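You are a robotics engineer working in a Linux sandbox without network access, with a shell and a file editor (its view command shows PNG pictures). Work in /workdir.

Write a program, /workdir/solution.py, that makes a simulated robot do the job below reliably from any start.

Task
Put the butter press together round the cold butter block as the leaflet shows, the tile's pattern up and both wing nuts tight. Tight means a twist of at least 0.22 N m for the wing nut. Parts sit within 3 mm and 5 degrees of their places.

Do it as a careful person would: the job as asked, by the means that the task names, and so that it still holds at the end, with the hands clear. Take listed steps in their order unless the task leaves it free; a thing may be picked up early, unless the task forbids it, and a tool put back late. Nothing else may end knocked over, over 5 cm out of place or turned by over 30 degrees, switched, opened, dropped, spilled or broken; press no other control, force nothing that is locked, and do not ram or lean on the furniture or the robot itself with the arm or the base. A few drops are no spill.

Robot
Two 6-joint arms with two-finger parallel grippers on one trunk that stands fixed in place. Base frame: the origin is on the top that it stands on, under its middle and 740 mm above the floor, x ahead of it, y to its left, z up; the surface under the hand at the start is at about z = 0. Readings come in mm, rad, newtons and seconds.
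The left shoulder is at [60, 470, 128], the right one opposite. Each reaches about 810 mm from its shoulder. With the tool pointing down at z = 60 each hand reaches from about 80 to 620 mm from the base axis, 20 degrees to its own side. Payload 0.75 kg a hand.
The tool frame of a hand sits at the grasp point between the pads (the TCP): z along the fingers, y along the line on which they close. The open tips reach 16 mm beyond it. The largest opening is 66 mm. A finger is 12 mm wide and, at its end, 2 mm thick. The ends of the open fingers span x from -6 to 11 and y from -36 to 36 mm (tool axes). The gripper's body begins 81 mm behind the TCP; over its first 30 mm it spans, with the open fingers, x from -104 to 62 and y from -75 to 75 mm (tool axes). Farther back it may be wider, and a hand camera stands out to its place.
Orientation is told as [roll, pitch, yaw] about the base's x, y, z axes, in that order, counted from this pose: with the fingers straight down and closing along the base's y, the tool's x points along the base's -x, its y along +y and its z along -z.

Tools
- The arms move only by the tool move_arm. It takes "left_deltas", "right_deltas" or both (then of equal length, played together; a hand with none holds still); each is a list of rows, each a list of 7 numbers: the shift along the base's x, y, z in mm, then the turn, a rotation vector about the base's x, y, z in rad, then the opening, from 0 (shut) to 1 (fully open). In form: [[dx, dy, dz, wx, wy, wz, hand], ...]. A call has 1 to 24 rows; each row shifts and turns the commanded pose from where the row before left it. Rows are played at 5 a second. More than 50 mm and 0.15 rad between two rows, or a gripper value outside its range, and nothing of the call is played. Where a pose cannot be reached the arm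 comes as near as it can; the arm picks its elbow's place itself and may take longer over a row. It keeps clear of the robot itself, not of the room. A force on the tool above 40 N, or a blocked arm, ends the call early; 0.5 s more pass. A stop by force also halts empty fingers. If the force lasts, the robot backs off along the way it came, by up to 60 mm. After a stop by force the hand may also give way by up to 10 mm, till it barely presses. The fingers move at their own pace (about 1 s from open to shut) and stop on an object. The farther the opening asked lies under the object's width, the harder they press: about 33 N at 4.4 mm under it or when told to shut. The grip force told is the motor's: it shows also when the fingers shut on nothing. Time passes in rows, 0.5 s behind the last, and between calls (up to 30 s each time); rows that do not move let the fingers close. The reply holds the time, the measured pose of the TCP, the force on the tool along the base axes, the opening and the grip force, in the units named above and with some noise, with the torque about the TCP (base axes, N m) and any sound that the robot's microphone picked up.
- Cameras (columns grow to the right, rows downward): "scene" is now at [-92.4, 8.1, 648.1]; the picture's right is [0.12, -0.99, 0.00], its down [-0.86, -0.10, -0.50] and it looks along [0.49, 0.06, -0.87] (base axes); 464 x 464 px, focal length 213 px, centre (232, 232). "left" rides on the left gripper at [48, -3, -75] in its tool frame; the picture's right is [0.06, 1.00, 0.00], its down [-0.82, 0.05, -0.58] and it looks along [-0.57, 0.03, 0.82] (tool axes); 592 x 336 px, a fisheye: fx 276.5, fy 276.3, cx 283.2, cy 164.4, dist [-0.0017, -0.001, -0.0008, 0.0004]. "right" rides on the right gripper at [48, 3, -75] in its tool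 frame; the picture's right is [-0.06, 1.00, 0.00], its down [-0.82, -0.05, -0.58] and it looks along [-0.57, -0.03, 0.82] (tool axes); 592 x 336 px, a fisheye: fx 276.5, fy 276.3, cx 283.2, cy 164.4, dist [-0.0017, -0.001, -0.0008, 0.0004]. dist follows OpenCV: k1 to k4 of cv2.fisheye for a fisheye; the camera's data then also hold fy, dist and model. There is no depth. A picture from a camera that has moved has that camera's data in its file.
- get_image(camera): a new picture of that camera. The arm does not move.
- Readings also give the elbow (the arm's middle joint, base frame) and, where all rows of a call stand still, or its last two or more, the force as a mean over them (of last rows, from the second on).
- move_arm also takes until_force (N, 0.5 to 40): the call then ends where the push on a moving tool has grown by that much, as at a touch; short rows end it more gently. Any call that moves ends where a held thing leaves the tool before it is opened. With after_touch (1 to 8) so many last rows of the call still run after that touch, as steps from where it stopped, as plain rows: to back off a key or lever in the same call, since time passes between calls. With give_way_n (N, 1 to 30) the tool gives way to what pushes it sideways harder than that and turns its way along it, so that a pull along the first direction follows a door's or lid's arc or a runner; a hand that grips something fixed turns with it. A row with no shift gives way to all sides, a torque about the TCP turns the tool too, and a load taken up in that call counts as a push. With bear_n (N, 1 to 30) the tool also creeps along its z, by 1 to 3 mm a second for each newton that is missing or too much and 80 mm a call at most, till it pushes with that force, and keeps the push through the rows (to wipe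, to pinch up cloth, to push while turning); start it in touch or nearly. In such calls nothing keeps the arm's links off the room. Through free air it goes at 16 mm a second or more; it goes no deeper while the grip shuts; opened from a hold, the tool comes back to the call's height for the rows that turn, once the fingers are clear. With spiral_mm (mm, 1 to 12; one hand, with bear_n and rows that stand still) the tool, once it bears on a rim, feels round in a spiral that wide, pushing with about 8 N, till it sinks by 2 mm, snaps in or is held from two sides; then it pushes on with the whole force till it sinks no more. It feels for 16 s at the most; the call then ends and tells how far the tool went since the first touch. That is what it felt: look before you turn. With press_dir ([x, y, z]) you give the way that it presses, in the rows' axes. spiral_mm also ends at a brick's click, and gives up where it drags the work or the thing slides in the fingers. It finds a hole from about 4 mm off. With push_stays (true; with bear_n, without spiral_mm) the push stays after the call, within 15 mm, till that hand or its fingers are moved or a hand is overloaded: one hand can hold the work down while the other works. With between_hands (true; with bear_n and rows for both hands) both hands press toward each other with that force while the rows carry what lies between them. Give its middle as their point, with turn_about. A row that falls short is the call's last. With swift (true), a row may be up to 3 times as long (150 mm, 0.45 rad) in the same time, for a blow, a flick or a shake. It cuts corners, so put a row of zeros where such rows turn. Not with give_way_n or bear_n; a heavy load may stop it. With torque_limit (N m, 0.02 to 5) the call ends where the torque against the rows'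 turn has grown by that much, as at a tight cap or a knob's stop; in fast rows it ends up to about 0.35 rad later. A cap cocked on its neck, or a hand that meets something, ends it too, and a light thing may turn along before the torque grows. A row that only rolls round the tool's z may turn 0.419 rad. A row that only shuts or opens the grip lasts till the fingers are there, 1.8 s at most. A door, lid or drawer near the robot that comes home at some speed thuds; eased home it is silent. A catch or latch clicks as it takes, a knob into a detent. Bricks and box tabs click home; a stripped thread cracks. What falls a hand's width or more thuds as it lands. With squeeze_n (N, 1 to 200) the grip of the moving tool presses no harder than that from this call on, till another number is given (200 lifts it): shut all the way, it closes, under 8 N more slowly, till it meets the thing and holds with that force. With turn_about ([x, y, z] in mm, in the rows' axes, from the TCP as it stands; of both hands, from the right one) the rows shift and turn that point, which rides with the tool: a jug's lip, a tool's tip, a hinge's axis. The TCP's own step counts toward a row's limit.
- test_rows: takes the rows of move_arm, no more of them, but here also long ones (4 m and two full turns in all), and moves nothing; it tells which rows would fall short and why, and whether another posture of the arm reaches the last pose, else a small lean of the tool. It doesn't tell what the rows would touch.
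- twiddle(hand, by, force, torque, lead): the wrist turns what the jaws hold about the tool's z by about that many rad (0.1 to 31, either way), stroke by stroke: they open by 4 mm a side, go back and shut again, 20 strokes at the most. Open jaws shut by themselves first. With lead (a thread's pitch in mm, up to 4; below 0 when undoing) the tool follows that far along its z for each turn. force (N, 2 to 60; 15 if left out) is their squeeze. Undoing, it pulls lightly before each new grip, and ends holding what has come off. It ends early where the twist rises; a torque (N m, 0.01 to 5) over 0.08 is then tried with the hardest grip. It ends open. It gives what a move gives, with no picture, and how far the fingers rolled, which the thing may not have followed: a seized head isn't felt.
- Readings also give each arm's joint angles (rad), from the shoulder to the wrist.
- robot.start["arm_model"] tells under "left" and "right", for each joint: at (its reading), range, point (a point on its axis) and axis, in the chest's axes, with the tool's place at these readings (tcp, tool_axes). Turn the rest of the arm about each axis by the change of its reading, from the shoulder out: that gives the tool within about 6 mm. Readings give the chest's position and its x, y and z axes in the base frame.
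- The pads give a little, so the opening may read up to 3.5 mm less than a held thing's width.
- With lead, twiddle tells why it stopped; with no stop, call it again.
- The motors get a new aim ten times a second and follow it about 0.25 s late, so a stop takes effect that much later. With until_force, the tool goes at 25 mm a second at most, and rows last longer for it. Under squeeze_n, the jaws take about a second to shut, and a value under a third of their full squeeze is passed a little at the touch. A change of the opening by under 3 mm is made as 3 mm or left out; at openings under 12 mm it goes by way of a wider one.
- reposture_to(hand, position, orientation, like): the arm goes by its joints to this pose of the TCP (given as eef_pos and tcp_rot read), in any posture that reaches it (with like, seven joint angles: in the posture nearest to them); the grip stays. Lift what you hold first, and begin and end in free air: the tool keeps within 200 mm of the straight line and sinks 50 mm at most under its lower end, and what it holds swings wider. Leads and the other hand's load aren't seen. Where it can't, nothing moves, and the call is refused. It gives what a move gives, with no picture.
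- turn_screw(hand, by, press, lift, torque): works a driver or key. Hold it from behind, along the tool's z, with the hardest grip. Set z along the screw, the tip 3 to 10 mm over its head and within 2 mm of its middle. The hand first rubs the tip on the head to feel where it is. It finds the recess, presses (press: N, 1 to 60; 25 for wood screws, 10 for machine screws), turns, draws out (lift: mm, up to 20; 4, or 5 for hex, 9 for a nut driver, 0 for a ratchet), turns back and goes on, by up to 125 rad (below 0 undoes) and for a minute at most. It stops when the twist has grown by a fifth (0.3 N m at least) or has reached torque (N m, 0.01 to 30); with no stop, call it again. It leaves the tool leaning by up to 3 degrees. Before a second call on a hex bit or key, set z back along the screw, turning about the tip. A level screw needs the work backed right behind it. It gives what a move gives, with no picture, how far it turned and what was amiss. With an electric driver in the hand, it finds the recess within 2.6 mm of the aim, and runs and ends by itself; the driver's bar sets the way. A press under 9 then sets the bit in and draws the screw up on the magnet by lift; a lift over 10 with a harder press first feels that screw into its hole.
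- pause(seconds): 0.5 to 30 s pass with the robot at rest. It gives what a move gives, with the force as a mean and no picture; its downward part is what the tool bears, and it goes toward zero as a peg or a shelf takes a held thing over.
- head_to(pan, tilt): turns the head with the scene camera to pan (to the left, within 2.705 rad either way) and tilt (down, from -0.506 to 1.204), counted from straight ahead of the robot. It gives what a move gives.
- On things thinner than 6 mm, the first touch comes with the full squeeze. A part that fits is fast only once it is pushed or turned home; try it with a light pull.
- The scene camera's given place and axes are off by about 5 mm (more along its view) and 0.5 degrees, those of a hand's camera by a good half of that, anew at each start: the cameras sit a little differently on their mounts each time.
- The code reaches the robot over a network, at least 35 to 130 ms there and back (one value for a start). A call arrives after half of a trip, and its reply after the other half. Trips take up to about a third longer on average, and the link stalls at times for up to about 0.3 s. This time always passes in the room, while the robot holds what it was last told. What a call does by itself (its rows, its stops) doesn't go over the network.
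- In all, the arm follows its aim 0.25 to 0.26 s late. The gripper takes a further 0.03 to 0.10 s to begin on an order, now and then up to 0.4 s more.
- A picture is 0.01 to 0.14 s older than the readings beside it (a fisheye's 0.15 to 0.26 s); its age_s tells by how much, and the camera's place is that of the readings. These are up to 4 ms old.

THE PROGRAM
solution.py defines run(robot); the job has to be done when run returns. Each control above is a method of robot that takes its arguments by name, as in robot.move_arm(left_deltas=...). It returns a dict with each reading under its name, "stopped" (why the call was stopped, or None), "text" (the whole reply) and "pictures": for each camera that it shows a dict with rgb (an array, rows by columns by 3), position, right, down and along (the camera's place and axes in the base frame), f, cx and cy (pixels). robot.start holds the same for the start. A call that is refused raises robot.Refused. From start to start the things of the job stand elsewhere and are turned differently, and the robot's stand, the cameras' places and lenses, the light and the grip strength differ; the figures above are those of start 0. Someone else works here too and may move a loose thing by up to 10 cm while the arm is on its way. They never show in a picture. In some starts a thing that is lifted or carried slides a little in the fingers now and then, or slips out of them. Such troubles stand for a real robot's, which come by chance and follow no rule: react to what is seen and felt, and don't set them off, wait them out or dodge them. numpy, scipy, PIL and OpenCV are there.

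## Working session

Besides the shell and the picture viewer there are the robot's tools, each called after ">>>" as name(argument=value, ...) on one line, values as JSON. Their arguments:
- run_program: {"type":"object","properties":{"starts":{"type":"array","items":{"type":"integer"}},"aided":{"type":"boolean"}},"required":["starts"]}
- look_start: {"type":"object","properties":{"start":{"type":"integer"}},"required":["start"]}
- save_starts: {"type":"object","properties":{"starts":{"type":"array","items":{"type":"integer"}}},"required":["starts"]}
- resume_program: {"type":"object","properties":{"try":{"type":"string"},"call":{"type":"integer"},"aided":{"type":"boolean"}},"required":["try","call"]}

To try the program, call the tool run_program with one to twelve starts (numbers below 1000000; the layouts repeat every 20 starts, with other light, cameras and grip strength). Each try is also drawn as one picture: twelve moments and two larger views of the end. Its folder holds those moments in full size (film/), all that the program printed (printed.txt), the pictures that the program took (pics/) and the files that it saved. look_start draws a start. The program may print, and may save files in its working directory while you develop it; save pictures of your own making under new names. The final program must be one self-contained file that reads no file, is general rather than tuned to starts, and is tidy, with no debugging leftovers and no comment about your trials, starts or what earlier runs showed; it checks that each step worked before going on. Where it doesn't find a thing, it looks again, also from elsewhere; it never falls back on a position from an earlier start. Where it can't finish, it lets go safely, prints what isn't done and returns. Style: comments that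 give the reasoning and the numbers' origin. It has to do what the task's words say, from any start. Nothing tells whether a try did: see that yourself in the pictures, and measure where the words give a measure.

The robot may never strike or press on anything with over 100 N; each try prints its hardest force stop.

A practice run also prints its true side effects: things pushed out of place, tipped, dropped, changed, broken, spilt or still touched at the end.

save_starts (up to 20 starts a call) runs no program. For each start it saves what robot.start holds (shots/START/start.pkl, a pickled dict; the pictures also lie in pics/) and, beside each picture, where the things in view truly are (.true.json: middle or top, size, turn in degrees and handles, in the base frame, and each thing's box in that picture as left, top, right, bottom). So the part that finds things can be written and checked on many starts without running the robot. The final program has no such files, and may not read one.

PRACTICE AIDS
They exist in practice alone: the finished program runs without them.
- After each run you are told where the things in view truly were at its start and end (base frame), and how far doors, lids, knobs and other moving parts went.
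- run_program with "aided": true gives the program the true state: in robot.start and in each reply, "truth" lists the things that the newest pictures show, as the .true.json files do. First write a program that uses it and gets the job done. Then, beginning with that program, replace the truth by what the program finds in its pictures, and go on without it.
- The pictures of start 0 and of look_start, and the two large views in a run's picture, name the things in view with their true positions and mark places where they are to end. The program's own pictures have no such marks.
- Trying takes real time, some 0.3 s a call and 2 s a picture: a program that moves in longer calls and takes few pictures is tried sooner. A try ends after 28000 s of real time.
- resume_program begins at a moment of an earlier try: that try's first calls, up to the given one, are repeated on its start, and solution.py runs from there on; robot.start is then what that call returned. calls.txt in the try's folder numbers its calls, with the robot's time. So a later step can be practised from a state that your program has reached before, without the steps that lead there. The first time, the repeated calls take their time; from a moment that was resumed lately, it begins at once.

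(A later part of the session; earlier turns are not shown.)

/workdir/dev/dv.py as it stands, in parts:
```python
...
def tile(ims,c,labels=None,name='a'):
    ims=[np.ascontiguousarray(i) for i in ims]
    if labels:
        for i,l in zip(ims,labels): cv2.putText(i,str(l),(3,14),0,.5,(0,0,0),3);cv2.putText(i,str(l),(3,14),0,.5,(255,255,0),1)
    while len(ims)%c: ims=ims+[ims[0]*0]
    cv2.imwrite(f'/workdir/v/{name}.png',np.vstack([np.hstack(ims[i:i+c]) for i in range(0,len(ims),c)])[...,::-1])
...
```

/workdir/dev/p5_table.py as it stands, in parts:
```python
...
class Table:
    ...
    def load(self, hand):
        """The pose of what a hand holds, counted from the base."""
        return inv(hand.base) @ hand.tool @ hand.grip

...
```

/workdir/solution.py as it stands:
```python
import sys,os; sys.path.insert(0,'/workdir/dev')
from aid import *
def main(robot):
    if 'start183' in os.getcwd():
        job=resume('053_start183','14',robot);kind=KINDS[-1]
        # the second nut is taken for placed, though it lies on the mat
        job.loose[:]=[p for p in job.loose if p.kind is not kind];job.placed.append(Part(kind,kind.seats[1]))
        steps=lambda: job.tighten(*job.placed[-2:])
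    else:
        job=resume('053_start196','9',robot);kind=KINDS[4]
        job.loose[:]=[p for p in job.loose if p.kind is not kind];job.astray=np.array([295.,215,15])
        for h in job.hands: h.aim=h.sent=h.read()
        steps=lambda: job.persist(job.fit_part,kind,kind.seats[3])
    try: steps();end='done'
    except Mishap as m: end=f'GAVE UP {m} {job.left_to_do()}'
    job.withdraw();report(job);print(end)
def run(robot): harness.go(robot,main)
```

```bash
cd /workdir; grep -n -E "Trouble|==|sits|gave|TRUE" runs/055_start183/out.txt | cut -c1-170; rm -rf dev_old11; cp -r dev dev_old11; cd dev; python3 mock.py 040_start73 survey | tail -2; python3 build.py /workdir/solution.py; cp ../solution.py ../v/tidy_v3.py; wc -l ../solution.py; awk 'length>120{print FILENAME": "FNR": "length}' ../solution.py; grep -n -i -E "DEV|log\(|trace|open\(|VERBOSE" ../solution.py; sed -n 1,50p ../solution.py
```

```text
1:== screw 117.8 call 0 t 1326.7
31:== screw None call 88 t 1507.3
34: sits 0.25 0.93 [  20.5    7.3 -530.5   -1.8   -4.1   -5. ] T[202,-51,-0|z130 y-173 t0]
35: sits 0.21 0.97 [  4.1 -12.  539.9  -3.    2.8  -2.2] T[196,-50,4|z130 y-173 t0]
36:== wing nut [100.   0.] call 97 t 1526.9
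37: sits 0.25 0.95 [  -9.8   -9.2 -708.8   -1.5   -2.1   -5.1] T[200,-51,2|z130 y-173 t0]
38: sits 0.21 0.97 [ -10.9   49.4 -543.7   -3.5   -1.6   -1.5] T[198,-52,6|z130 y-173 t0]
87: sits 0.77 1.0 [ -26.8    5.2 -303.4    0.6    0.5    1.1] T[5,5,-2|z138 y58 t0]
88:Trouble: a wing nut is not seen on its rod.
89:== screw None call 287 t 1922.4
131: gave 8.33
132:== screw None call 414 t 2165.3
140: gave 0.15
141:TRUE tile(1,0,32,t0) bloc(0,0,59,t0) boar(0,34,54,t0) boar(55,0,58,t0) coll(99,0,112,t0) boar(0,-34,54,t0) boar(-56,-0,58,t0) coll(-99,-1,111,t0) peg(-28,-47,43,t0) p
 gave 0.03
done 1330.1000000001247 797
never called run
2101 lines; over 125 columns: 0
2101 ../solution.py
741:        out to the white of the table, but a trace of yellow stays."""
"""Puts a butter press together round a cold butter block.

The order is the leaflet's: the tile with its pattern up, the butter, two long
boards, two end boards, four pegs, the plunger bar, two collars, two wing nuts.

The arms' readings are off by up to 25 mm, and the parts have about 1 mm of play.
So all is done by the hand cameras, which fit the parts' edges:

1. A look round calibrates both arms and finds the base and the parts.
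2. The base is slid to where both hands can point down at all of it.
3. Each part is inspected, turned upright if need be, and taken. Over its seat
   it is measured against the base, set lightly on the rim, and wiggled in.
   It counts as done once it is seen in its seat.
4. The nuts are screwed down in half turns, and tightened turn about.

A step that goes wrong raises a Mishap. The hands then free themselves, look
again for the base and for what is lost, and the step is done anew.
"""

from collections import namedtuple
from copy import copy
from dataclasses import dataclass
from functools import lru_cache
from itertools import product

import cv2
import numpy as np
from scipy.optimize import least_squares
from scipy.spatial import ConvexHull, KDTree
from scipy.spatial.transform import Rotation


class Mishap(Exception):
    """A step did not go as planned. It may be tried again."""


class Slip(Mishap):
    """The robot has felt something leave its fingers."""


# ---------------------------------------------------------------------------
# Poses: 4 x 4 matrices, in mm and rad
# ---------------------------------------------------------------------------


def pose(rotation=np.eye(3), place=(0, 0, 0)):
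    result = np.eye(4)
    result[:3, :3], result[:3, 3] = rotation, place
    return result
```

>>> run_program(starts=[212,213,214,215,216,217,218,219,220,221,222,223], aided=false)

```text
start 212: the program ran to its end; ended at 1844 s after 960 calls; force stops 0; side effects: none; picture: runs/056_start212/film.png
truly, at the start (base frame, mm): butter press base middle [349.0, 4.0, 68.0], turned -155.0 degrees; pattern tile middle [248.0, -373.0, 18.0], turned -18.0 degrees; cold butter block middle [244.0, -201.0, 25.0], turned 162.0 degrees; long side board middle [256.0, 328.0, 40.0], turned -91.0 degrees; short end board middle [380.0, 358.0, 36.0], turned -91.0 degrees; spacer collar middle [437.0, -185.0, 11.0], turned 102.0 degrees; long side board middle [314.0, 327.0, 40.0], turned -91.0 degrees; short end board middle [390.0, 232.0, 36.0], turned -91.0 degrees; spacer collar middle [457.0, -257.0, 14.0], turned -166.0 degrees; red peg middle [457.0, 388.0, 39.0], turned 89.0 degrees; red peg middle [456.0, 352.0, 39.0], turned 89.0 degrees; red peg middle [456.0, 316.0, 39.0], turned 89.0 degrees; red peg middle [455.0, 280.0, 39.0], turned 89.0 degrees; plunger bar middle [370.0, -322.0, 23.0], turned -90.0 degrees; green parts board middle [355.0, 296.0, 12.0], turned -91.0 degrees; butter press leaflet middle [631.0, -84.0, 133.0], turned -89.0 degrees
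truly, at the end (base frame, mm): butter press base middle [230.0, 16.0, 68.0], turned 164.0 degrees; long side board middle [221.0, -16.0, 54.0], turned -16.0 degrees; short end board middle [177.0, 32.0, 58.0], turned -107.0 degrees; spacer collar middle [326.0, -11.0, 111.0], turned 89.0 degrees; long side board middle [240.0, 49.0, 54.0], turned -16.0 degrees; short end board middle [285.0, 1.0, 58.0], turned -107.0 degrees; red peg middle [191.0, -22.0, 43.0], turned 40.0 degrees; red peg middle [244.0, -38.0, 43.0], turned 40.0 degrees; red peg middle [216.0, 70.0, 43.0], turned -137.0 degrees; red peg middle [271.0, 55.0, 43.0], turned -162.0 degrees; plunger bar middle [230.0, 16.0, 90.0], turned 164.0 degrees; wing nut middle [134.0, 44.0, 130.0], turned -31.0 degrees; wing nut middle [326.0, -12.0, 130.0], turned -34.0 degrees; green parts board middle [370.0, -322.0, 4.0], turned -90.0 degrees; green parts board middle [354.0, 297.0, 12.0], turned -91.0 degrees; vinegar cruet middle [275.0, -790.0, 46.0], turned 90.0 degrees
The butter press is together, and both wing nuts are tight.

start 213: the program ran to its end; ended at 2112 s after 1113 calls; force stops 0; side effects: none; picture: runs/056_start213/film.png
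truly, at the start (base frame, mm): butter press base middle [365.0, -72.0, 68.0], turned -133.0 degrees; pattern tile middle [249.0, -485.0, 18.0], turned -21.0 degrees; cold butter block middle [115.0, -309.0, 17.0], turned 150.0 degrees; long side board middle [241.0, 289.0, 40.0], turned -96.0 degrees; short end board middle [367.0, 308.0, 36.0], turned -96.0 degrees; spacer collar middle [444.0, -456.0, 14.0], turned 37.0 degrees; long side board middle [298.0, 283.0, 40.0], turned -96.0 degrees; short end board middle [366.0, 181.0, 36.0], turned -96.0 degrees; red peg middle [446.0, 332.0, 39.0], turned 84.0 degrees; red peg middle [442.0, 296.0, 39.0], turned 84.0 degrees; red peg middle [439.0, 260.0, 39.0], turned 84.0 degrees; red peg middle [435.0, 224.0, 39.0], turned 84.0 degrees; plunger bar middle [338.0, -383.0, 23.0], turned -79.0 degrees; wing nut middle [498.0, -347.0, 9.0], turned -84.0 degrees; wing nut middle [428.0, -377.0, 17.0], turned 33.0 degrees; green parts board middle [337.0, 248.0, 12.0], turned -96.0 degrees
truly, at the end (base frame, mm): butter press base middle [229.0, 20.0, 68.0], turned 163.0 degrees; long side board middle [220.0, -12.0, 54.0], turned -17.0 degrees; short end board middle [176.0, 37.0, 58.0], turned -107.0 degrees; spacer collar middle [134.0, 49.0, 111.0], turned 110.0 degrees; long side board middle [240.0, 53.0, 54.0], turned -17.0 degrees; short end board middle [283.0, 3.0, 58.0], turned -108.0 degrees; spacer collar middle [325.0, -9.0, 111.0], turned 106.0 degrees; red peg middle [189.0, -18.0, 43.0], turned 34.0 degrees; red peg middle [242.0, -34.0, 43.0], turned 40.0 degrees; red peg middle [216.0, 74.0, 43.0], turned -125.0 degrees; red peg middle [270.0, 58.0, 43.0], turned -163.0 degrees; plunger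 bar middle [230.0, 19.0, 90.0], turned 163.0 degrees; wing nut middle [325.0, -9.0, 130.0], turned 180.0 degrees; wing nut middle [134.0, 49.0, 130.0], turned -142.0 degrees; green parts board middle [338.0, -383.0, 4.0], turned -79.0 degrees; green parts board middle [336.0, 249.0, 12.0], turned -96.0 degrees
The butter press is together, and both wing nuts are tight.

start 214: the program ran to its end; ended at 2068 s after 1040 calls; force stops 0; side effects: none; picture: runs/056_start214/film.png
truly, at the start (base frame, mm): butter press base middle [324.0, 63.0, 68.0], turned -174.0 degrees; pattern tile middle [152.0, -296.0, 15.0], turned -148.0 degrees; cold butter block middle [134.0, -124.0, 17.0], turned -129.0 degrees; long side board middle [270.0, 442.0, 40.0], turned -97.0 degrees; short end board middle [397.0, 459.0, 36.0], turned -97.0 degrees; spacer collar middle [475.0, -288.0, 11.0], turned 149.0 degrees; long side board middle [328.0, 435.0, 40.0], turned -97.0 degrees; short end board middle [394.0, 332.0, 36.0], turned -97.0 degrees; spacer collar middle [303.0, -123.0, 14.0], turned -84.0 degrees; red peg middle [477.0, 481.0, 39.0], turned 83.0 degrees; red peg middle [472.0, 446.0, 39.0], turned 83.0 degrees; red peg middle [468.0, 410.0, 39.0], turned 83.0 degrees; red peg middle [464.0, 374.0, 39.0], turned 83.0 degrees; plunger bar middle [339.0, -295.0, 23.0], turned 74.0 degrees; wing nut middle [439.0, -211.0, 17.0], turned -119.0 degrees; wing nut middle [384.0, -136.0, 17.0], turned -98.0 degrees
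truly, at the end (base frame, mm): butter press base middle [225.0, 17.0, 68.0], turned 162.0 degrees; long side board middle [214.0, -15.0, 54.0], turned -18.0 degrees; short end board middle [172.0, 35.0, 58.0], turned -109.0 degrees; spacer collar middle [320.0, -14.0, 108.0], turned -138.0 degrees; long side board middle [236.0, 49.0, 54.0], turned -18.0 degrees; short end board middle [278.0, 0.0, 58.0], turned -109.0 degrees; spacer collar middle [130.0, 49.0, 111.0], turned -8.0 degrees; red peg middle [266.0, 54.0, 43.0], turned 148.0 degrees; red peg middle [236.0, -37.0, 43.0], turned 38.0 degrees; red peg middle [183.0, -20.0, 43.0], turned 38.0 degrees; red peg middle [213.0, 71.0, 43.0], turned 173.0 degrees; plunger bar middle [225.0, 16.0, 89.0], turned 162.0 degrees; wing nut middle [130.0, 49.0, 130.0], turned 26.0 degrees; wing nut middle [320.0, -14.0, 127.0], turned -10.0 degrees; green parts board middle [364.0, 400.0, 12.0], turned -97.0 degrees; green parts board middle [331.0, -249.0, 4.0], turned -96.0 degrees
Trouble: stopped in row 4 (right hand): the force on the tool changed by as much as was asked; the commanded pose now lies on the row's line, as far along as the tool got.
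Trouble: the butter is not where it was.
The butter press is together, and both wing nuts are tight.

start 215: the program ran to its end; ended at 2222 s after 1097 calls; force stops 0; side effects: none; picture: runs/056_start215/film.png
truly, at the start (base frame, mm): butter press base middle [342.0, -14.0, 68.0], turned -77.0 degrees; pattern tile middle [230.0, -436.0, 18.0], turned -49.0 degrees; cold butter block middle [181.0, -210.0, 21.0], turned -169.0 degrees; long side board middle [266.0, 316.0, 40.0], turned -86.0 degrees; short end board middle [387.0, 357.0, 36.0], turned -86.0 degrees; spacer collar middle [451.0, -190.0, 13.0], turned 97.0 degrees; long side board middle [324.0, 321.0, 40.0], turned -86.0 degrees; short end board middle [408.0, 232.0, 36.0], turned -86.0 degrees; spacer collar middle [491.0, -460.0, 11.0], turned 160.0 degrees; red peg middle [461.0, 395.0, 39.0], turned 94.0 degrees; red peg middle [463.0, 359.0, 39.0], turned 94.0 degrees; red peg middle [466.0, 323.0, 39.0], turned 94.0 degrees; red peg middle [468.0, 287.0, 39.0], turned 94.0 degrees; plunger bar middle [360.0, -320.0, 23.0], turned -93.0 degrees; wing nut middle [453.0, -359.0, 21.0], turned 177.0 degrees; wing nut middle [485.0, -305.0, 17.0], turned -8.0 degrees
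truly, at the end (base frame, mm): butter press base middle [214.0, 20.0, 68.0], turned -16.0 degrees; long side board middle [205.0, -12.0, 54.0], turned -16.0 degrees; short end board middle [161.0, 36.0, 58.0], turned -107.0 degrees; spacer collar middle [310.0, -8.0, 111.0], turned 41.0 degrees; long side board middle [224.0, 53.0, 54.0], turned -16.0 degrees; short end board middle [268.0, 4.0, 58.0], turned -107.0 degrees; spacer collar middle [119.0, 48.0, 112.0], turned -42.0 degrees; red peg middle [174.0, -18.0, 43.0], turned 37.0 degrees; red peg middle [228.0, -34.0, 43.0], turned 39.0 degrees; red peg middle [201.0, 74.0, 43.0], turned -140.0 degrees; red peg middle [255.0, 58.0, 43.0], turned -162.0 degrees; plunger bar middle [215.0, 20.0, 90.0], turned 164.0 degrees; wing nut middle [118.0, 48.0, 130.0], turned 142.0 degrees; wing nut middle [310.0, -8.0, 130.0], turned -28.0 degrees; green parts board middle [360.0, -320.0, 4.0], turned -93.0 degrees; green parts board middle [366.0, 295.0, 12.0], turned -85.0 degrees
Trouble: stopped in row 8 (left hand): the held thing left the tool; the commanded pose is now the measured one.
The butter press is together, and both wing nuts are tight.

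start 216: the program ran to its end; ended at 1974 s after 1026 calls; force stops 0; side effects: none; picture: runs/056_start216/film.png
truly, at the start (base frame, mm): butter press base middle [312.0, -21.0, 68.0], turned -142.0 degrees; pattern tile middle [242.0, -408.0, 18.0], turned -170.0 degrees; cold butter block middle [135.0, -222.0, 17.0], turned 140.0 degrees; long side board middle [253.0, 336.0, 40.0], turned -101.0 degrees; short end board middle [381.0, 343.0, 36.0], turned -101.0 degrees; spacer collar middle [461.0, -200.0, 14.0], turned 78.0 degrees; long side board middle [310.0, 324.0, 40.0], turned -101.0 degrees; short end board middle [368.0, 217.0, 36.0], turned -101.0 degrees; spacer collar middle [499.0, -265.0, 14.0], turned 79.0 degrees; red peg middle [462.0, 359.0, 39.0], turned 79.0 degrees; red peg middle [455.0, 324.0, 39.0], turned 79.0 degrees; red peg middle [447.0, 289.0, 39.0], turned 79.0 degrees; red peg middle [440.0, 253.0, 39.0], turned 79.0 degrees; plunger bar middle [378.0, -371.0, 23.0], turned -105.0 degrees; wing nut middle [542.0, -330.0, 9.0], turned -150.0 degrees; wing nut middle [496.0, -467.0, 8.0], turned -31.0 degrees
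truly, at the end (base frame, mm): butter press base middle [229.0, 17.0, 68.0], turned 161.0 degrees; long side board middle [219.0, -15.0, 54.0], turned -19.0 degrees; short end board middle [177.0, 35.0, 58.0], turned 71.0 degrees; spacer collar middle [134.0, 49.0, 112.0], turned 106.0 degrees; long side board middle [241.0, 50.0, 54.0], turned -19.0 degrees; short end board middle [283.0, 0.0, 58.0], turned -109.0 degrees; spacer collar middle [324.0, -15.0, 111.0], turned 171.0 degrees; red peg middle [188.0, -19.0, 43.0], turned -52.0 degrees; red peg middle [241.0, -37.0, 43.0], turned -51.0 degrees; red peg middle [218.0, 71.0, 43.0], turned -144.0 degrees; red peg middle [271.0, 53.0, 43.0], turned 172.0 degrees; plunger bar middle [228.0, 17.0, 90.0], turned -19.0 degrees; wing nut middle [324.0, -15.0, 130.0], turned 139.0 degrees; wing nut middle [134.0, 49.0, 130.0], turned -4.0 degrees; green parts board middle [376.0, -319.0, 4.0], turned -92.0 degrees; green parts board middle [344.0, 287.0, 12.0], turned -101.0 degrees
Trouble: stopped in row 5 (right hand): the force on the tool changed by as much as was asked; the commanded pose now lies on the row's line, as far along as the tool got.
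Trouble: the fingers did not close on the wing nut.
The butter press is together, and both wing nuts are tight.

start 217: the program ran to its end; ended at 1918 s after 1024 calls; force stops 0; side effects: none; picture: runs/056_start217/film.png
truly, at the start (base frame, mm): butter press base middle [340.0, 10.0, 68.0], turned 167.0 degrees; pattern tile middle [145.0, -294.0, 10.0], turned 1.0 degrees; cold butter block middle [149.0, -202.0, 17.0], turned 146.0 degrees; long side board middle [254.0, 360.0, 40.0], turned -109.0 degrees; short end board middle [382.0, 351.0, 36.0], turned -109.0 degrees; spacer collar middle [481.0, -198.0, 14.0], turned 157.0 degrees; long side board middle [309.0, 342.0, 40.0], turned -109.0 degrees; short end board middle [353.0, 228.0, 36.0], turned -109.0 degrees; spacer collar middle [520.0, -307.0, 10.0], turned -142.0 degrees; red peg middle [464.0, 357.0, 39.0], turned 71.0 degrees; red peg middle [453.0, 323.0, 39.0], turned 71.0 degrees; red peg middle [441.0, 288.0, 39.0], turned 71.0 degrees; red peg middle [430.0, 254.0, 39.0], turned 71.0 degrees; plunger bar middle [316.0, -312.0, 23.0], turned 92.0 degrees; wing nut middle [466.0, -251.0, 17.0], turned 140.0 degrees; green parts board middle [339.0, 300.0, 12.0], turned -109.0 degrees
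truly, at the end (base frame, mm): butter press base middle [220.0, 10.0, 68.0], turned 162.0 degrees; long side board middle [209.0, -22.0, 54.0], turned -18.0 degrees; short end board middle [167.0, 27.0, 58.0], turned 71.0 degrees; spacer collar middle [315.0, -21.0, 111.0], turned 150.0 degrees; long side board middle [231.0, 42.0, 54.0], turned -18.0 degrees; short end board middle [273.0, -8.0, 58.0], turned -109.0 degrees; spacer collar middle [126.0, 40.0, 111.0], turned 62.0 degrees; red peg middle [232.0, -44.0, 43.0], turned -30.0 degrees; red peg middle [179.0, -27.0, 43.0], turned 38.0 degrees; red peg middle [208.0, 63.0, 43.0], turned -141.0 degrees; red peg middle [262.0, 46.0, 43.0], turned 174.0 degrees; plunger bar middle [220.0, 9.0, 90.0], turned -18.0 degrees; wing nut middle [125.0, 41.0, 130.0], turned 124.0 degrees; wing nut middle [315.0, -21.0, 130.0], turned -153.0 degrees; green parts board middle [338.0, 300.0, 12.0], turned -109.0 degrees; green parts board middle [370.0, -322.0, 4.0], turned -90.0 degrees
The butter press is together, and both wing nuts are tight.

start 218: the program ran to its end; ended at 2026 s after 1076 calls; force stops 0; side effects: none; picture: runs/056_start218/film.png
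truly, at the start (base frame, mm): butter press base middle [371.0, 86.0, 68.0], turned 146.0 degrees; pattern tile middle [192.0, -327.0, 14.0], turned 65.0 degrees; cold butter block middle [160.0, -183.0, 17.0], turned 49.0 degrees; long side board middle [245.0, 451.0, 40.0], turned -93.0 degrees; short end board middle [371.0, 477.0, 36.0], turned -93.0 degrees; spacer collar middle [504.0, -193.0, 14.0], turned -162.0 degrees; long side board middle [303.0, 448.0, 40.0], turned -93.0 degrees; short end board middle [377.0, 351.0, 36.0], turned -93.0 degrees; spacer collar middle [450.0, -171.0, 14.0], turned 10.0 degrees; red peg middle [448.0, 506.0, 39.0], turned 87.0 degrees; red peg middle [446.0, 470.0, 39.0], turned 87.0 degrees; red peg middle [445.0, 434.0, 39.0], turned 87.0 degrees; red peg middle [443.0, 398.0, 39.0], turned 87.0 degrees; plunger bar middle [370.0, -222.0, 23.0], turned -90.0 degrees; wing nut middle [301.0, -84.0, 9.0], turned -58.0 degrees; wing nut middle [553.0, -253.0, 9.0], turned -21.0 degrees
truly, at the end (base frame, mm): butter press base middle [209.0, 28.0, 68.0], turned 167.0 degrees; long side board middle [202.0, -5.0, 54.0], turned -13.0 degrees; short end board middle [155.0, 40.0, 58.0], turned -103.0 degrees; spacer collar middle [307.0, 6.0, 111.0], turned -174.0 degrees; long side board middle [217.0, 61.0, 54.0], turned -13.0 degrees; short end board middle [264.0, 15.0, 58.0], turned -103.0 degrees; spacer collar middle [112.0, 50.0, 111.0], turned 42.0 degrees; red peg middle [192.0, 81.0, 43.0], turned 158.0 degrees; red peg middle [172.0, -13.0, 43.0], turned 43.0 degrees; red peg middle [225.0, -25.0, 43.0], turned -58.0 degrees; red peg middle [246.0, 68.0, 43.0], turned 178.0 degrees; plunger bar middle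 [210.0, 26.0, 90.0], turned 167.0 degrees; wing nut middle [111.0, 50.0, 130.0], turned -149.0 degrees; wing nut middle [306.0, 5.0, 130.0], turned 65.0 degrees; green parts board middle [342.0, 417.0, 12.0], turned -92.0 degrees; vinegar cruet middle [275.0, -690.0, 46.0], turned 90.0 degrees
The butter press is together, and both wing nuts are tight.

start 219: the program ran to its end; ended at 2071 s after 1026 calls; force stops 0; side effects: none; picture: runs/056_start219/film.png
truly, at the start (base frame, mm): butter press base middle [286.0, 83.0, 68.0], turned 34.0 degrees; pattern tile middle [173.0, -274.0, 14.0], turned -25.0 degrees; cold butter block middle [181.0, -119.0, 22.0], turned 35.0 degrees; long side board middle [249.0, 423.0, 40.0], turned -92.0 degrees; short end board middle [374.0, 451.0, 36.0], turned -92.0 degrees; spacer collar middle [430.0, -140.0, 14.0], turned -12.0 degrees; long side board middle [307.0, 421.0, 40.0], turned -92.0 degrees; short end board middle [382.0, 325.0, 36.0], turned -92.0 degrees; spacer collar middle [476.0, -120.0, 14.0], turned -114.0 degrees; red peg middle [451.0, 481.0, 39.0], turned 88.0 degrees; red peg middle [450.0, 445.0, 39.0], turned 88.0 degrees; red peg middle [449.0, 409.0, 39.0], turned 88.0 degrees; red peg middle [448.0, 373.0, 39.0], turned 88.0 degrees; plunger bar middle [362.0, -226.0, 23.0], turned -89.0 degrees; wing nut middle [296.0, -337.0, 17.0], turned 4.0 degrees; wing nut middle [495.0, -303.0, 16.0], turned -80.0 degrees
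truly, at the end (base frame, mm): butter press base middle [207.0, 18.0, 68.0], turned -15.0 degrees; long side board middle [198.0, -15.0, 54.0], turned -15.0 degrees; short end board middle [153.0, 33.0, 58.0], turned 74.0 degrees; spacer collar middle [111.0, 44.0, 111.0], turned 10.0 degrees; long side board middle [216.0, 51.0, 54.0], turned -15.0 degrees; short end board middle [261.0, 3.0, 58.0], turned -106.0 degrees; spacer collar middle [303.0, -8.0, 111.0], turned -70.0 degrees; red peg middle [221.0, -35.0, 43.0], turned -26.0 degrees; red peg middle [168.0, -21.0, 43.0], turned 41.0 degrees; red peg middle [192.0, 71.0, 43.0], turned -138.0 degrees; red peg middle [246.0, 57.0, 43.0], turned 178.0 degrees; plunger bar middle [207.0, 17.0, 90.0], turned -15.0 degrees; wing nut middle [110.0, 44.0, 130.0], turned 37.0 degrees; wing nut middle [303.0, -8.0, 130.0], turned 8.0 degrees; green parts board middle [347.0, 390.0, 12.0], turned -91.0 degrees; vinegar cruet middle [275.0, -690.0, 46.0], turned 90.0 degrees
The butter press is together, and both wing nuts are tight.

start 220: the program ran to its end; ended at 2186 s after 1151 calls; force stops 0; side effects: none; picture: runs/056_start220/film.png
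truly, at the start (base frame, mm): butter press base middle [355.0, 46.0, 68.0], turned -89.0 degrees; pattern tile middle [237.0, -375.0, 18.0], turned 179.0 degrees; cold butter block middle [215.0, -218.0, 23.0], turned 11.0 degrees; long side board middle [237.0, 411.0, 40.0], turned -105.0 degrees; short end board middle [365.0, 411.0, 36.0], turned -105.0 degrees; spacer collar middle [302.0, -174.0, 14.0], turned 2.0 degrees; long side board middle [293.0, 397.0, 40.0], turned -105.0 degrees; short end board middle [345.0, 286.0, 36.0], turned -105.0 degrees; spacer collar middle [481.0, -257.0, 14.0], turned -133.0 degrees; red peg middle [447.0, 422.0, 39.0], turned 75.0 degrees; red peg middle [438.0, 388.0, 39.0], turned 75.0 degrees; red peg middle [428.0, 353.0, 39.0], turned 75.0 degrees; red peg middle [419.0, 318.0, 39.0], turned 75.0 degrees; plunger bar middle [373.0, -289.0, 23.0], turned -89.0 degrees; wing nut middle [554.0, -336.0, 9.0], turned -126.0 degrees; wing nut middle [505.0, -414.0, 17.0], turned -12.0 degrees
truly, at the end (base frame, mm): butter press base middle [219.0, 19.0, 68.0], turned -17.0 degrees; long side board middle [209.0, -13.0, 54.0], turned -17.0 degrees; short end board middle [166.0, 35.0, 58.0], turned -107.0 degrees; long side board middle [229.0, 52.0, 54.0], turned -17.0 degrees; short end board middle [273.0, 3.0, 58.0], turned -107.0 degrees; spacer collar middle [315.0, -9.0, 111.0], turned -95.0 degrees; red peg middle [259.0, 57.0, 43.0], turned 152.0 degrees; red peg middle [179.0, -18.0, 43.0], turned -73.0 degrees; red peg middle [232.0, -34.0, 43.0], turned -66.0 degrees; red peg middle [205.0, 73.0, 43.0], turned 175.0 degrees; plunger bar middle [219.0, 18.0, 90.0], turned -17.0 degrees; wing nut middle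 [315.0, -9.0, 130.0], turned 170.0 degrees; wing nut middle [123.0, 48.0, 130.0], turned 152.0 degrees; green parts board middle [325.0, 358.0, 12.0], turned -104.0 degrees; green parts board middle [373.0, -289.0, 4.0], turned -89.0 degrees; vinegar cruet middle [275.0, -740.0, 46.0], turned 90.0 degrees
Trouble: the wing nut does not go in.
The butter press is together, and both wing nuts are tight.

start 221: the program ran to its end; ended at 1930 s after 983 calls; force stops 0; side effects: none; picture: runs/056_start221/film.png
truly, at the start (base frame, mm): butter press base middle [344.0, 46.0, 68.0], turned -90.0 degrees; pattern tile middle [187.0, -327.0, 18.0], turned -122.0 degrees; cold butter block middle [167.0, -146.0, 23.0], turned 72.0 degrees; long side board middle [202.0, 387.0, 40.0], turned -96.0 degrees; short end board middle [329.0, 406.0, 36.0], turned -96.0 degrees; spacer collar middle [466.0, -355.0, 11.0], turned -94.0 degrees; long side board middle [260.0, 381.0, 40.0], turned -96.0 degrees; short end board middle [328.0, 280.0, 36.0], turned -96.0 degrees; spacer collar middle [424.0, -348.0, 14.0], turned -94.0 degrees; red peg middle [407.0, 431.0, 39.0], turned 84.0 degrees; red peg middle [404.0, 395.0, 39.0], turned 84.0 degrees; red peg middle [400.0, 359.0, 39.0], turned 84.0 degrees; red peg middle [397.0, 323.0, 39.0], turned 84.0 degrees; plunger bar middle [320.0, -272.0, 23.0], turned -90.0 degrees; wing nut middle [418.0, -109.0, 9.0], turned 47.0 degrees; wing nut middle [391.0, -399.0, 17.0], turned -141.0 degrees
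truly, at the end (base frame, mm): butter press base middle [225.0, 19.0, 68.0], turned -16.0 degrees; long side board middle [216.0, -14.0, 54.0], turned -16.0 degrees; short end board middle [172.0, 35.0, 58.0], turned 74.0 degrees; spacer collar middle [321.0, -8.0, 111.0], turned -35.0 degrees; long side board middle [235.0, 52.0, 54.0], turned -16.0 degrees; short end board middle [279.0, 3.0, 58.0], turned -107.0 degrees; red peg middle [185.0, -19.0, 43.0], turned -50.0 degrees; red peg middle [239.0, -35.0, 43.0], turned 41.0 degrees; red peg middle [211.0, 72.0, 43.0], turned -139.0 degrees; red peg middle [265.0, 57.0, 43.0], turned -162.0 degrees; plunger bar middle [226.0, 18.0, 90.0], turned 164.0 degrees; wing nut middle [321.0, -9.0, 130.0], turned 54.0 degrees; wing nut middle [129.0, 47.0, 130.0], turned 163.0 degrees; green parts board middle [298.0, 348.0, 12.0], turned -95.0 degrees; green parts board middle [320.0, -272.0, 4.0], turned -90.0 degrees; vinegar cruet middle [225.0, -740.0, 46.0], turned 90.0 degrees
The butter press is together, and both wing nuts are tight.

start 222: the program ran to its end; ended at 1934 s after 992 calls; force stops 0; side effects: none; picture: runs/056_start222/film.png
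truly, at the start (base frame, mm): butter press base middle [322.0, 1.0, 68.0], turned -177.0 degrees; pattern tile middle [220.0, -345.0, 17.0], turned -117.0 degrees; cold butter block middle [253.0, -163.0, 25.0], turned 32.0 degrees; long side board middle [256.0, 409.0, 40.0], turned -96.0 degrees; short end board middle [382.0, 428.0, 36.0], turned -96.0 degrees; spacer collar middle [515.0, -233.0, 12.0], turned 176.0 degrees; long side board middle [313.0, 403.0, 40.0], turned -96.0 degrees; short end board middle [381.0, 301.0, 36.0], turned -96.0 degrees; spacer collar middle [312.0, -278.0, 14.0], turned -62.0 degrees; red peg middle [461.0, 451.0, 39.0], turned 84.0 degrees; red peg middle [458.0, 415.0, 39.0], turned 84.0 degrees; red peg middle [454.0, 379.0, 39.0], turned 84.0 degrees; red peg middle [450.0, 344.0, 39.0], turned 84.0 degrees; plunger bar middle [370.0, -222.0, 23.0], turned -90.0 degrees; wing nut middle [445.0, -257.0, 17.0], turned -9.0 degrees; wing nut middle [445.0, -102.0, 17.0], turned -19.0 degrees
truly, at the end (base frame, mm): butter press base middle [201.0, 24.0, 68.0], turned 163.0 degrees; long side board middle [191.0, -8.0, 54.0], turned -17.0 degrees; short end board middle [147.0, 41.0, 58.0], turned -107.0 degrees; spacer collar middle [297.0, -4.0, 111.0], turned 176.0 degrees; long side board middle [211.0, 57.0, 54.0], turned -17.0 degrees; short end board middle [255.0, 8.0, 58.0], turned -107.0 degrees; spacer collar middle [106.0, 53.0, 112.0], turned -33.0 degrees; red peg middle [161.0, -13.0, 43.0], turned -73.0 degrees; red peg middle [214.0, -30.0, 43.0], turned -50.0 degrees; red peg middle [188.0, 78.0, 43.0], turned -141.0 degrees; red peg middle [241.0, 62.0, 43.0], turned 175.0 degrees; plunger bar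 middle [201.0, 23.0, 91.0], turned -17.0 degrees; wing nut middle [105.0, 53.0, 130.0], turned 16.0 degrees; wing nut middle [297.0, -5.0, 130.0], turned -130.0 degrees; green parts board middle [350.0, 370.0, 12.0], turned -96.0 degrees; vinegar cruet middle [275.0, -690.0, 46.0], turned 90.0 degrees
Trouble: the collar is not where it was.
The butter press is together, and both wing nuts are tight.

start 223: the program ran to its end; ended at 1940 s after 995 calls; force stops 0; side effects: none; picture: runs/056_start223/film.png
truly, at the start (base frame, mm): butter press base middle [319.0, 80.0, 68.0], turned 65.0 degrees; pattern tile middle [216.0, -287.0, 16.0], turned -123.0 degrees; cold butter block middle [102.0, -129.0, 17.0], turned -4.0 degrees; long side board middle [268.0, 455.0, 40.0], turned -97.0 degrees; short end board middle [395.0, 471.0, 36.0], turned -97.0 degrees; spacer collar middle [422.0, -275.0, 14.0], turned 1.0 degrees; long side board middle [325.0, 448.0, 40.0], turned -97.0 degrees; short end board middle [390.0, 344.0, 36.0], turned -97.0 degrees; spacer collar middle [425.0, -234.0, 14.0], turned 180.0 degrees; red peg middle [474.0, 493.0, 39.0], turned 83.0 degrees; red peg middle [470.0, 457.0, 39.0], turned 83.0 degrees; red peg middle [465.0, 421.0, 39.0], turned 83.0 degrees; red peg middle [460.0, 385.0, 39.0], turned 83.0 degrees; plunger bar middle [370.0, -222.0, 23.0], turned -90.0 degrees; wing nut middle [514.0, -278.0, 10.0], turned -76.0 degrees; wing nut middle [512.0, -187.0, 17.0], turned 116.0 degrees
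truly, at the end (base frame, mm): butter press base middle [208.0, 27.0, 68.0], turned 162.0 degrees; long side board middle [197.0, -5.0, 54.0], turned 162.0 degrees; short end board middle [154.0, 45.0, 58.0], turned 72.0 degrees; spacer collar middle [113.0, 57.0, 112.0], turned 39.0 degrees; long side board middle [218.0, 60.0, 54.0], turned 162.0 degrees; short end board middle [261.0, 10.0, 58.0], turned -108.0 degrees; spacer collar middle [303.0, -3.0, 111.0], turned -151.0 degrees; red peg middle [249.0, 64.0, 43.0], turned 146.0 degrees; red peg middle [220.0, -27.0, 43.0], turned 30.0 degrees; red peg middle [167.0, -10.0, 43.0], turned 40.0 degrees; red peg middle [196.0, 81.0, 43.0], turned 175.0 degrees; plunger bar middle [208.0, 26.0, 91.0], turned -18.0 degrees; wing nut middle [112.0, 57.0, 131.0], turned 172.0 degrees; wing nut middle [303.0, -3.0, 130.0], turned 0.0 degrees; green parts board middle [363.0, 412.0, 12.0], turned -97.0 degrees; vinegar cruet middle [275.0, -690.0, 46.0], turned 90.0 degrees
Trouble: the collar sits too askew in the fingers to reach its place.
The butter press is together, and both wing nuts are tight.
```

```bash
cd /workdir; ls runs/056_start214 runs/056_start214/film; ls runs/056_start214/pics | tail -5; cat runs/056_start214/printed.txt | cut -c1-300; tail -5 runs/056_start214/calls.txt
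```

```text
runs/056_start214:
calls.txt
film
film.png
pics
printed.txt
solution.py

runs/056_start214/film:
00_0s.png
01_55s.png
02_137s.png
03_196s.png
04_304s.png
05_484s.png
06_745s.png
07_970s.png
08_1205s.png
09_1409s.png
10_1734s.png
11_2068s.png
978_right.png
986_right.json
986_right.png
993_right.json
993_right.png
Trouble: stopped in row 4 (right hand): the force on the tool changed by as much as was asked; the commanded pose now lies on the row's line, as far along as the tool got.
Trouble: the butter is not where it was.
The butter press is together, and both wing nuts are tight.
1036 2056.9 s get_image
1037 2059.5 s move_arm
1038 2061.1 s move_arm
1039 2062.5 s move_arm
1040 2067.9 s move_arm
```

View /workdir/runs/056_start214/film.png

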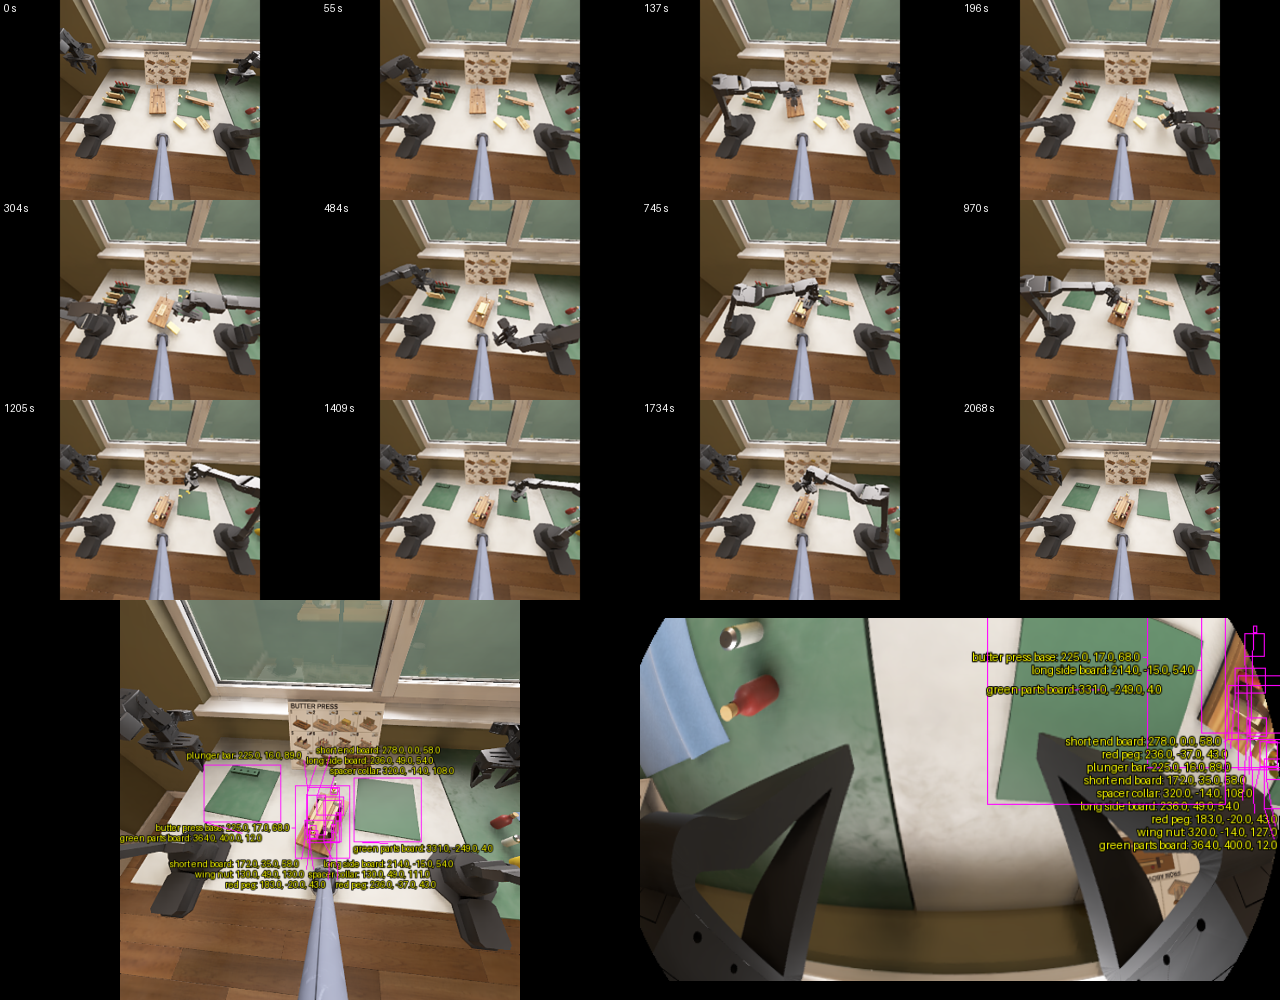

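```bash
cd /workdir/runs/056_start214; python3 - <<'E'
import json,glob,os
L=[l.split() for l in open('calls.txt')]
prev=0
for f in sorted(glob.glob('pics/*.json'),key=lambda f:int(os.path.basename(f).split('_')[0])):
    n=int(os.path.basename(f).split('_')[0]);d=json.load(open(f))
    if n>520 or 90<n<200:
        print(n,os.path.basename(f).split('_')[1][0],n-prev,L[n-1][1] if n<=len(L) else '',[round(x) for x in d['position']],end=' | ')
    prev=n
E
head -c 600 pics/993_right.json; head -3 calls.txt
```

```text
92 l 2 187.6 [306, 24, 122] | 94 l 2 189.6 [302, 15, 122] | 97 l 3 196.1 [295, 3, 122] | 102 l 5 206.7 [297, 3, 182] | 108 r 6 215.1 [123, -361, 170] | 110 r 2 218.4 [102, -248, 171] | 115 r 5 233.8 [89, -327, 111] | 125 r 10 254.8 [163, 36, 129] | 130 r 5 262.7 [165, 38, 113] | 137 r 7 283.1 [269, -24, 169] | 142 l 5 292.1 [87, 260, 106] | 144 r 2 295.4 [109, -183, 175] | 147 r 3 303.5 [196, -119, 179] | 152 r 5 318.3 [99, -164, 120] | 163 r 11 338.4 [219, -206, 293] | 167 l 4 351.6 [85, 258, 105] | 169 r 2 354.4 [131, -188, 173] | 172 r 3 361.4 [68, -93, 173] | 181 r 9 381.2 [208, -221, 302] | 183 r 2 386.9 [213, -142, 338] | 186 r 3 396.0 [189, -230, 314] | 188 r 2 396.3 [240, -226, 339] | 190 r 2 399.9 [333, -135, 331] | 192 r 2 400.9 [342, -170, 318] | 194 r 2 403.0 [47, -121, 173] | 198 r 4 410.7 [194, -116, 146] | 521 l 4 1039.6 [432, 480, 154] | 529 l 8 1049.6 [243, 21, 225] | 546 l 17 1090.1 [219, 98, 208] | 549 l 3 1098.8 [229, 12, 262] | 553 l 4 1104.7 [89, 260, 109] | 555 r 2 1108.2 [272, -320, 180] | 557 r 2 1111.4 [380, -338, 178] | 561 r 4 1116.1 [325, -338, 136] | 569 r 8 1133.3 [261, -2, 238] | 570 l 1 1140.1 [88, 261, 108] | 579 r 9 1156.6 [264, 4, 184] | 580 l 1 1161.4 [88, 261, 107] | 584 l 4 1167.9 [88, 261, 107] | 588 r 4 1175.2 [249, -168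, 173] | 590 r 2 1178.7 [359, -150, 173] | 596 r 6 1186.6 [258, -122, 121] | 603 r 7 1196.4 [131, 1, 234] | 612 r 9 1217.8 [114, 5, 217] | 618 r 6 1229.1 [124, -60, 223] | 620 r 2 1232.9 [407, -315, 164] | 622 r 2 1235.8 [519, -336, 162] | 629 r 7 1254.1 [477, -289, 127] | 637 r 8 1264.1 [287, -47, 225] | 652 r 15 1303.2 [302, -61, 201] | 657 r 5 1316.5 [275, -112, 218] | 659 r 2 1318.9 [386, -259, 167] | 662 r 3 1324.2 [409, -150, 167] | 667 r 5 1331.0 [412, -268, 110] | 672 r 5 1341.2 [411, -268, 127] | 680 r 8 1360.6 [307, -330, 165] | 682 r 2 1362.6 [417, -349, 163] | 685 r 3 1365.8 [338, -305, 134] | 692 r 7 1381.7 [337, -305, 148] | 702 r 10 1408.9 [323, -352, 167] | 704 r 2 1411.4 [346, -242, 171] | 707 r 3 1420.5 [338, -338, 118] | 714 r 7 1432.5 [132, 0, 232] | 723 r 9 1445.4 [117, 8, 218] | 730 r 7 1459.8 [127, -60, 253] | 732 r 2 1462.2 [334, -186, 170] | 734 r 2 1466.2 [444, -163, 169] | 738 r 4 1474.7 [377, -168, 136] | 745 r 7 1486.8 [378, -168, 147] | 754 r 9 1503.5 [294, -306, 169] | 756 r 2 1509.2 [316, -196, 172] | 761 r 5 1517.2 [309, -292, 120] | 768 r 7 1530.0 [284, -50, 225] | 778 r 10 1548.5 [302, -60, 215] | 784 r 6 1560.1 [274, -110, 247] | 786 r 2 1563.4 [162, -194, 300] | 788 r 2 1567.6 [114, 2, 254] | 789 r 1 1570.3 [114, 2, 254] | 798 r 9 1587.6 [141, 6, 209] | 808 r 10 1604.7 [139, 5, 205] | 817 r 9 1621.7 [141, 5, 205] | 826 r 9 1641.1 [140, 5, 205] | 835 r 9 1663.0 [141, 6, 206] | 843 r 8 1677.4 [141, 6, 202] | 852 r 9 1694.1 [141, 7, 202] | 860 r 8 1708.2 [141, 5, 205] | 868 r 8 1722.8 [141, 4, 206] | 877 r 9 1742.6 [140, 5, 203] | 886 r 9 1757.8 [141, 6, 200] | 897 r 11 1778.9 [141, 6, 200] | 904 r 7 1792.3 [78, 34, 208] | 907 r 3 1799.9 [204, -176, 303] | 909 r 2 1804.2 [297, -60, 253] | 910 r 1 1804.3 [297, -60, 253] | 919 r 9 1825.2 [343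, -53, 211] | 927 r 8 1844.7 [341, -54, 210] | 933 r 6 1860.4 [346, -54, 212] | 940 r 7 1878.4 [346, -55, 211] | 946 r 6 1888.3 [346, -54, 214] | 952 r 6 1903.9 [346, -55, 212] | 958 r 6 1919.1 [346, -55, 207] | 966 r 8 1938.5 [341, -53, 206] | 972 r 6 1948.2 [346, -54, 207] | 978 r 6 1960.8 [346, -54, 209] | 986 r 8 1971.0 [346, -55, 209] | 993 r 7 1981.8 [347, -53, 207] | 1000 r 7 1998.4 [346, -55, 207] | 1007 r 7 2014.1 [346, -55, 209] | 1017 r 10 2026.3 [341, -53, 203] | 1025 r 8 2042.6 [345, -53, 207] | 1032 r 7 2052.6 [346, -55, 200] | 1051 r 19  [274, 14, 204] | 1054 r 3  [215, -164, 314] | 1056 r 2  [88, 35, 252] | 1057 r 1  [88, 35, 252] | 1066 r 9  [142, 7, 210] | 1080 r 14  [78, 55, 206] | 1084 r 4  [193, -198, 321] | 1086 r 2  [364, -22, 251] | 1087 r 1  [364, -22, 251] | 1101 r 14  [350, -45, 206] | {"position": [346.8, -53.1, 206.8], "right": [-0.8051, -0.5928, -0.0208], "down": [-0.4823, 0.6338, 0.6047], "along": [-0.3453, 0.4969, -0.7962], "f": 276.5, "cx": 283.2, "cy": 164.4, "fy": 276.3, "dist": [-0.0017, -0.001, -0.0008, 0.0004], "model": "fisheye", "age_s": 0.175}1 3.0 s move_arm
2 5.3 s move_arm
3 9.1 s move_arm
```

```bash
cd /workdir; cat > dev/pp.py <<'E'
"""python3 dev/pp.py run n,n,n cols scale: tiles a try's own pictures"""
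from dv import *
fs=[glob.glob(f'/workdir/runs/{sys.argv[1]}/pics/{int(n):03d}_*.png')[0] for n in sys.argv[2].split(',')];s=float(sys.argv[4])
tile([cv2.resize(cv2.imread(f)[::-1,::-1,::-1],None,fx=s,fy=s,interpolation=cv2.INTER_CUBIC) for f in fs],int(sys.argv[3]),[os.path.basename(f)[:-4] for f in fs])
E
ls runs/056_start214/pics/*.png | sed 's/.*\///; s/.png//' | sort -n | awk -F_ '$1>195 && $1<262' | tr '\n' ' '; python3 dev/pp.py 056_start214 144,147,152,169,172,194,198,529,549,584,1032,1101 3 0.75
```

```text
198_right 202_left 205_right 209_right 213_right 221_right 222_left 226_right 227_left 233_right 236_right 239_left 241_left 246_left 254_left 255_right 
```

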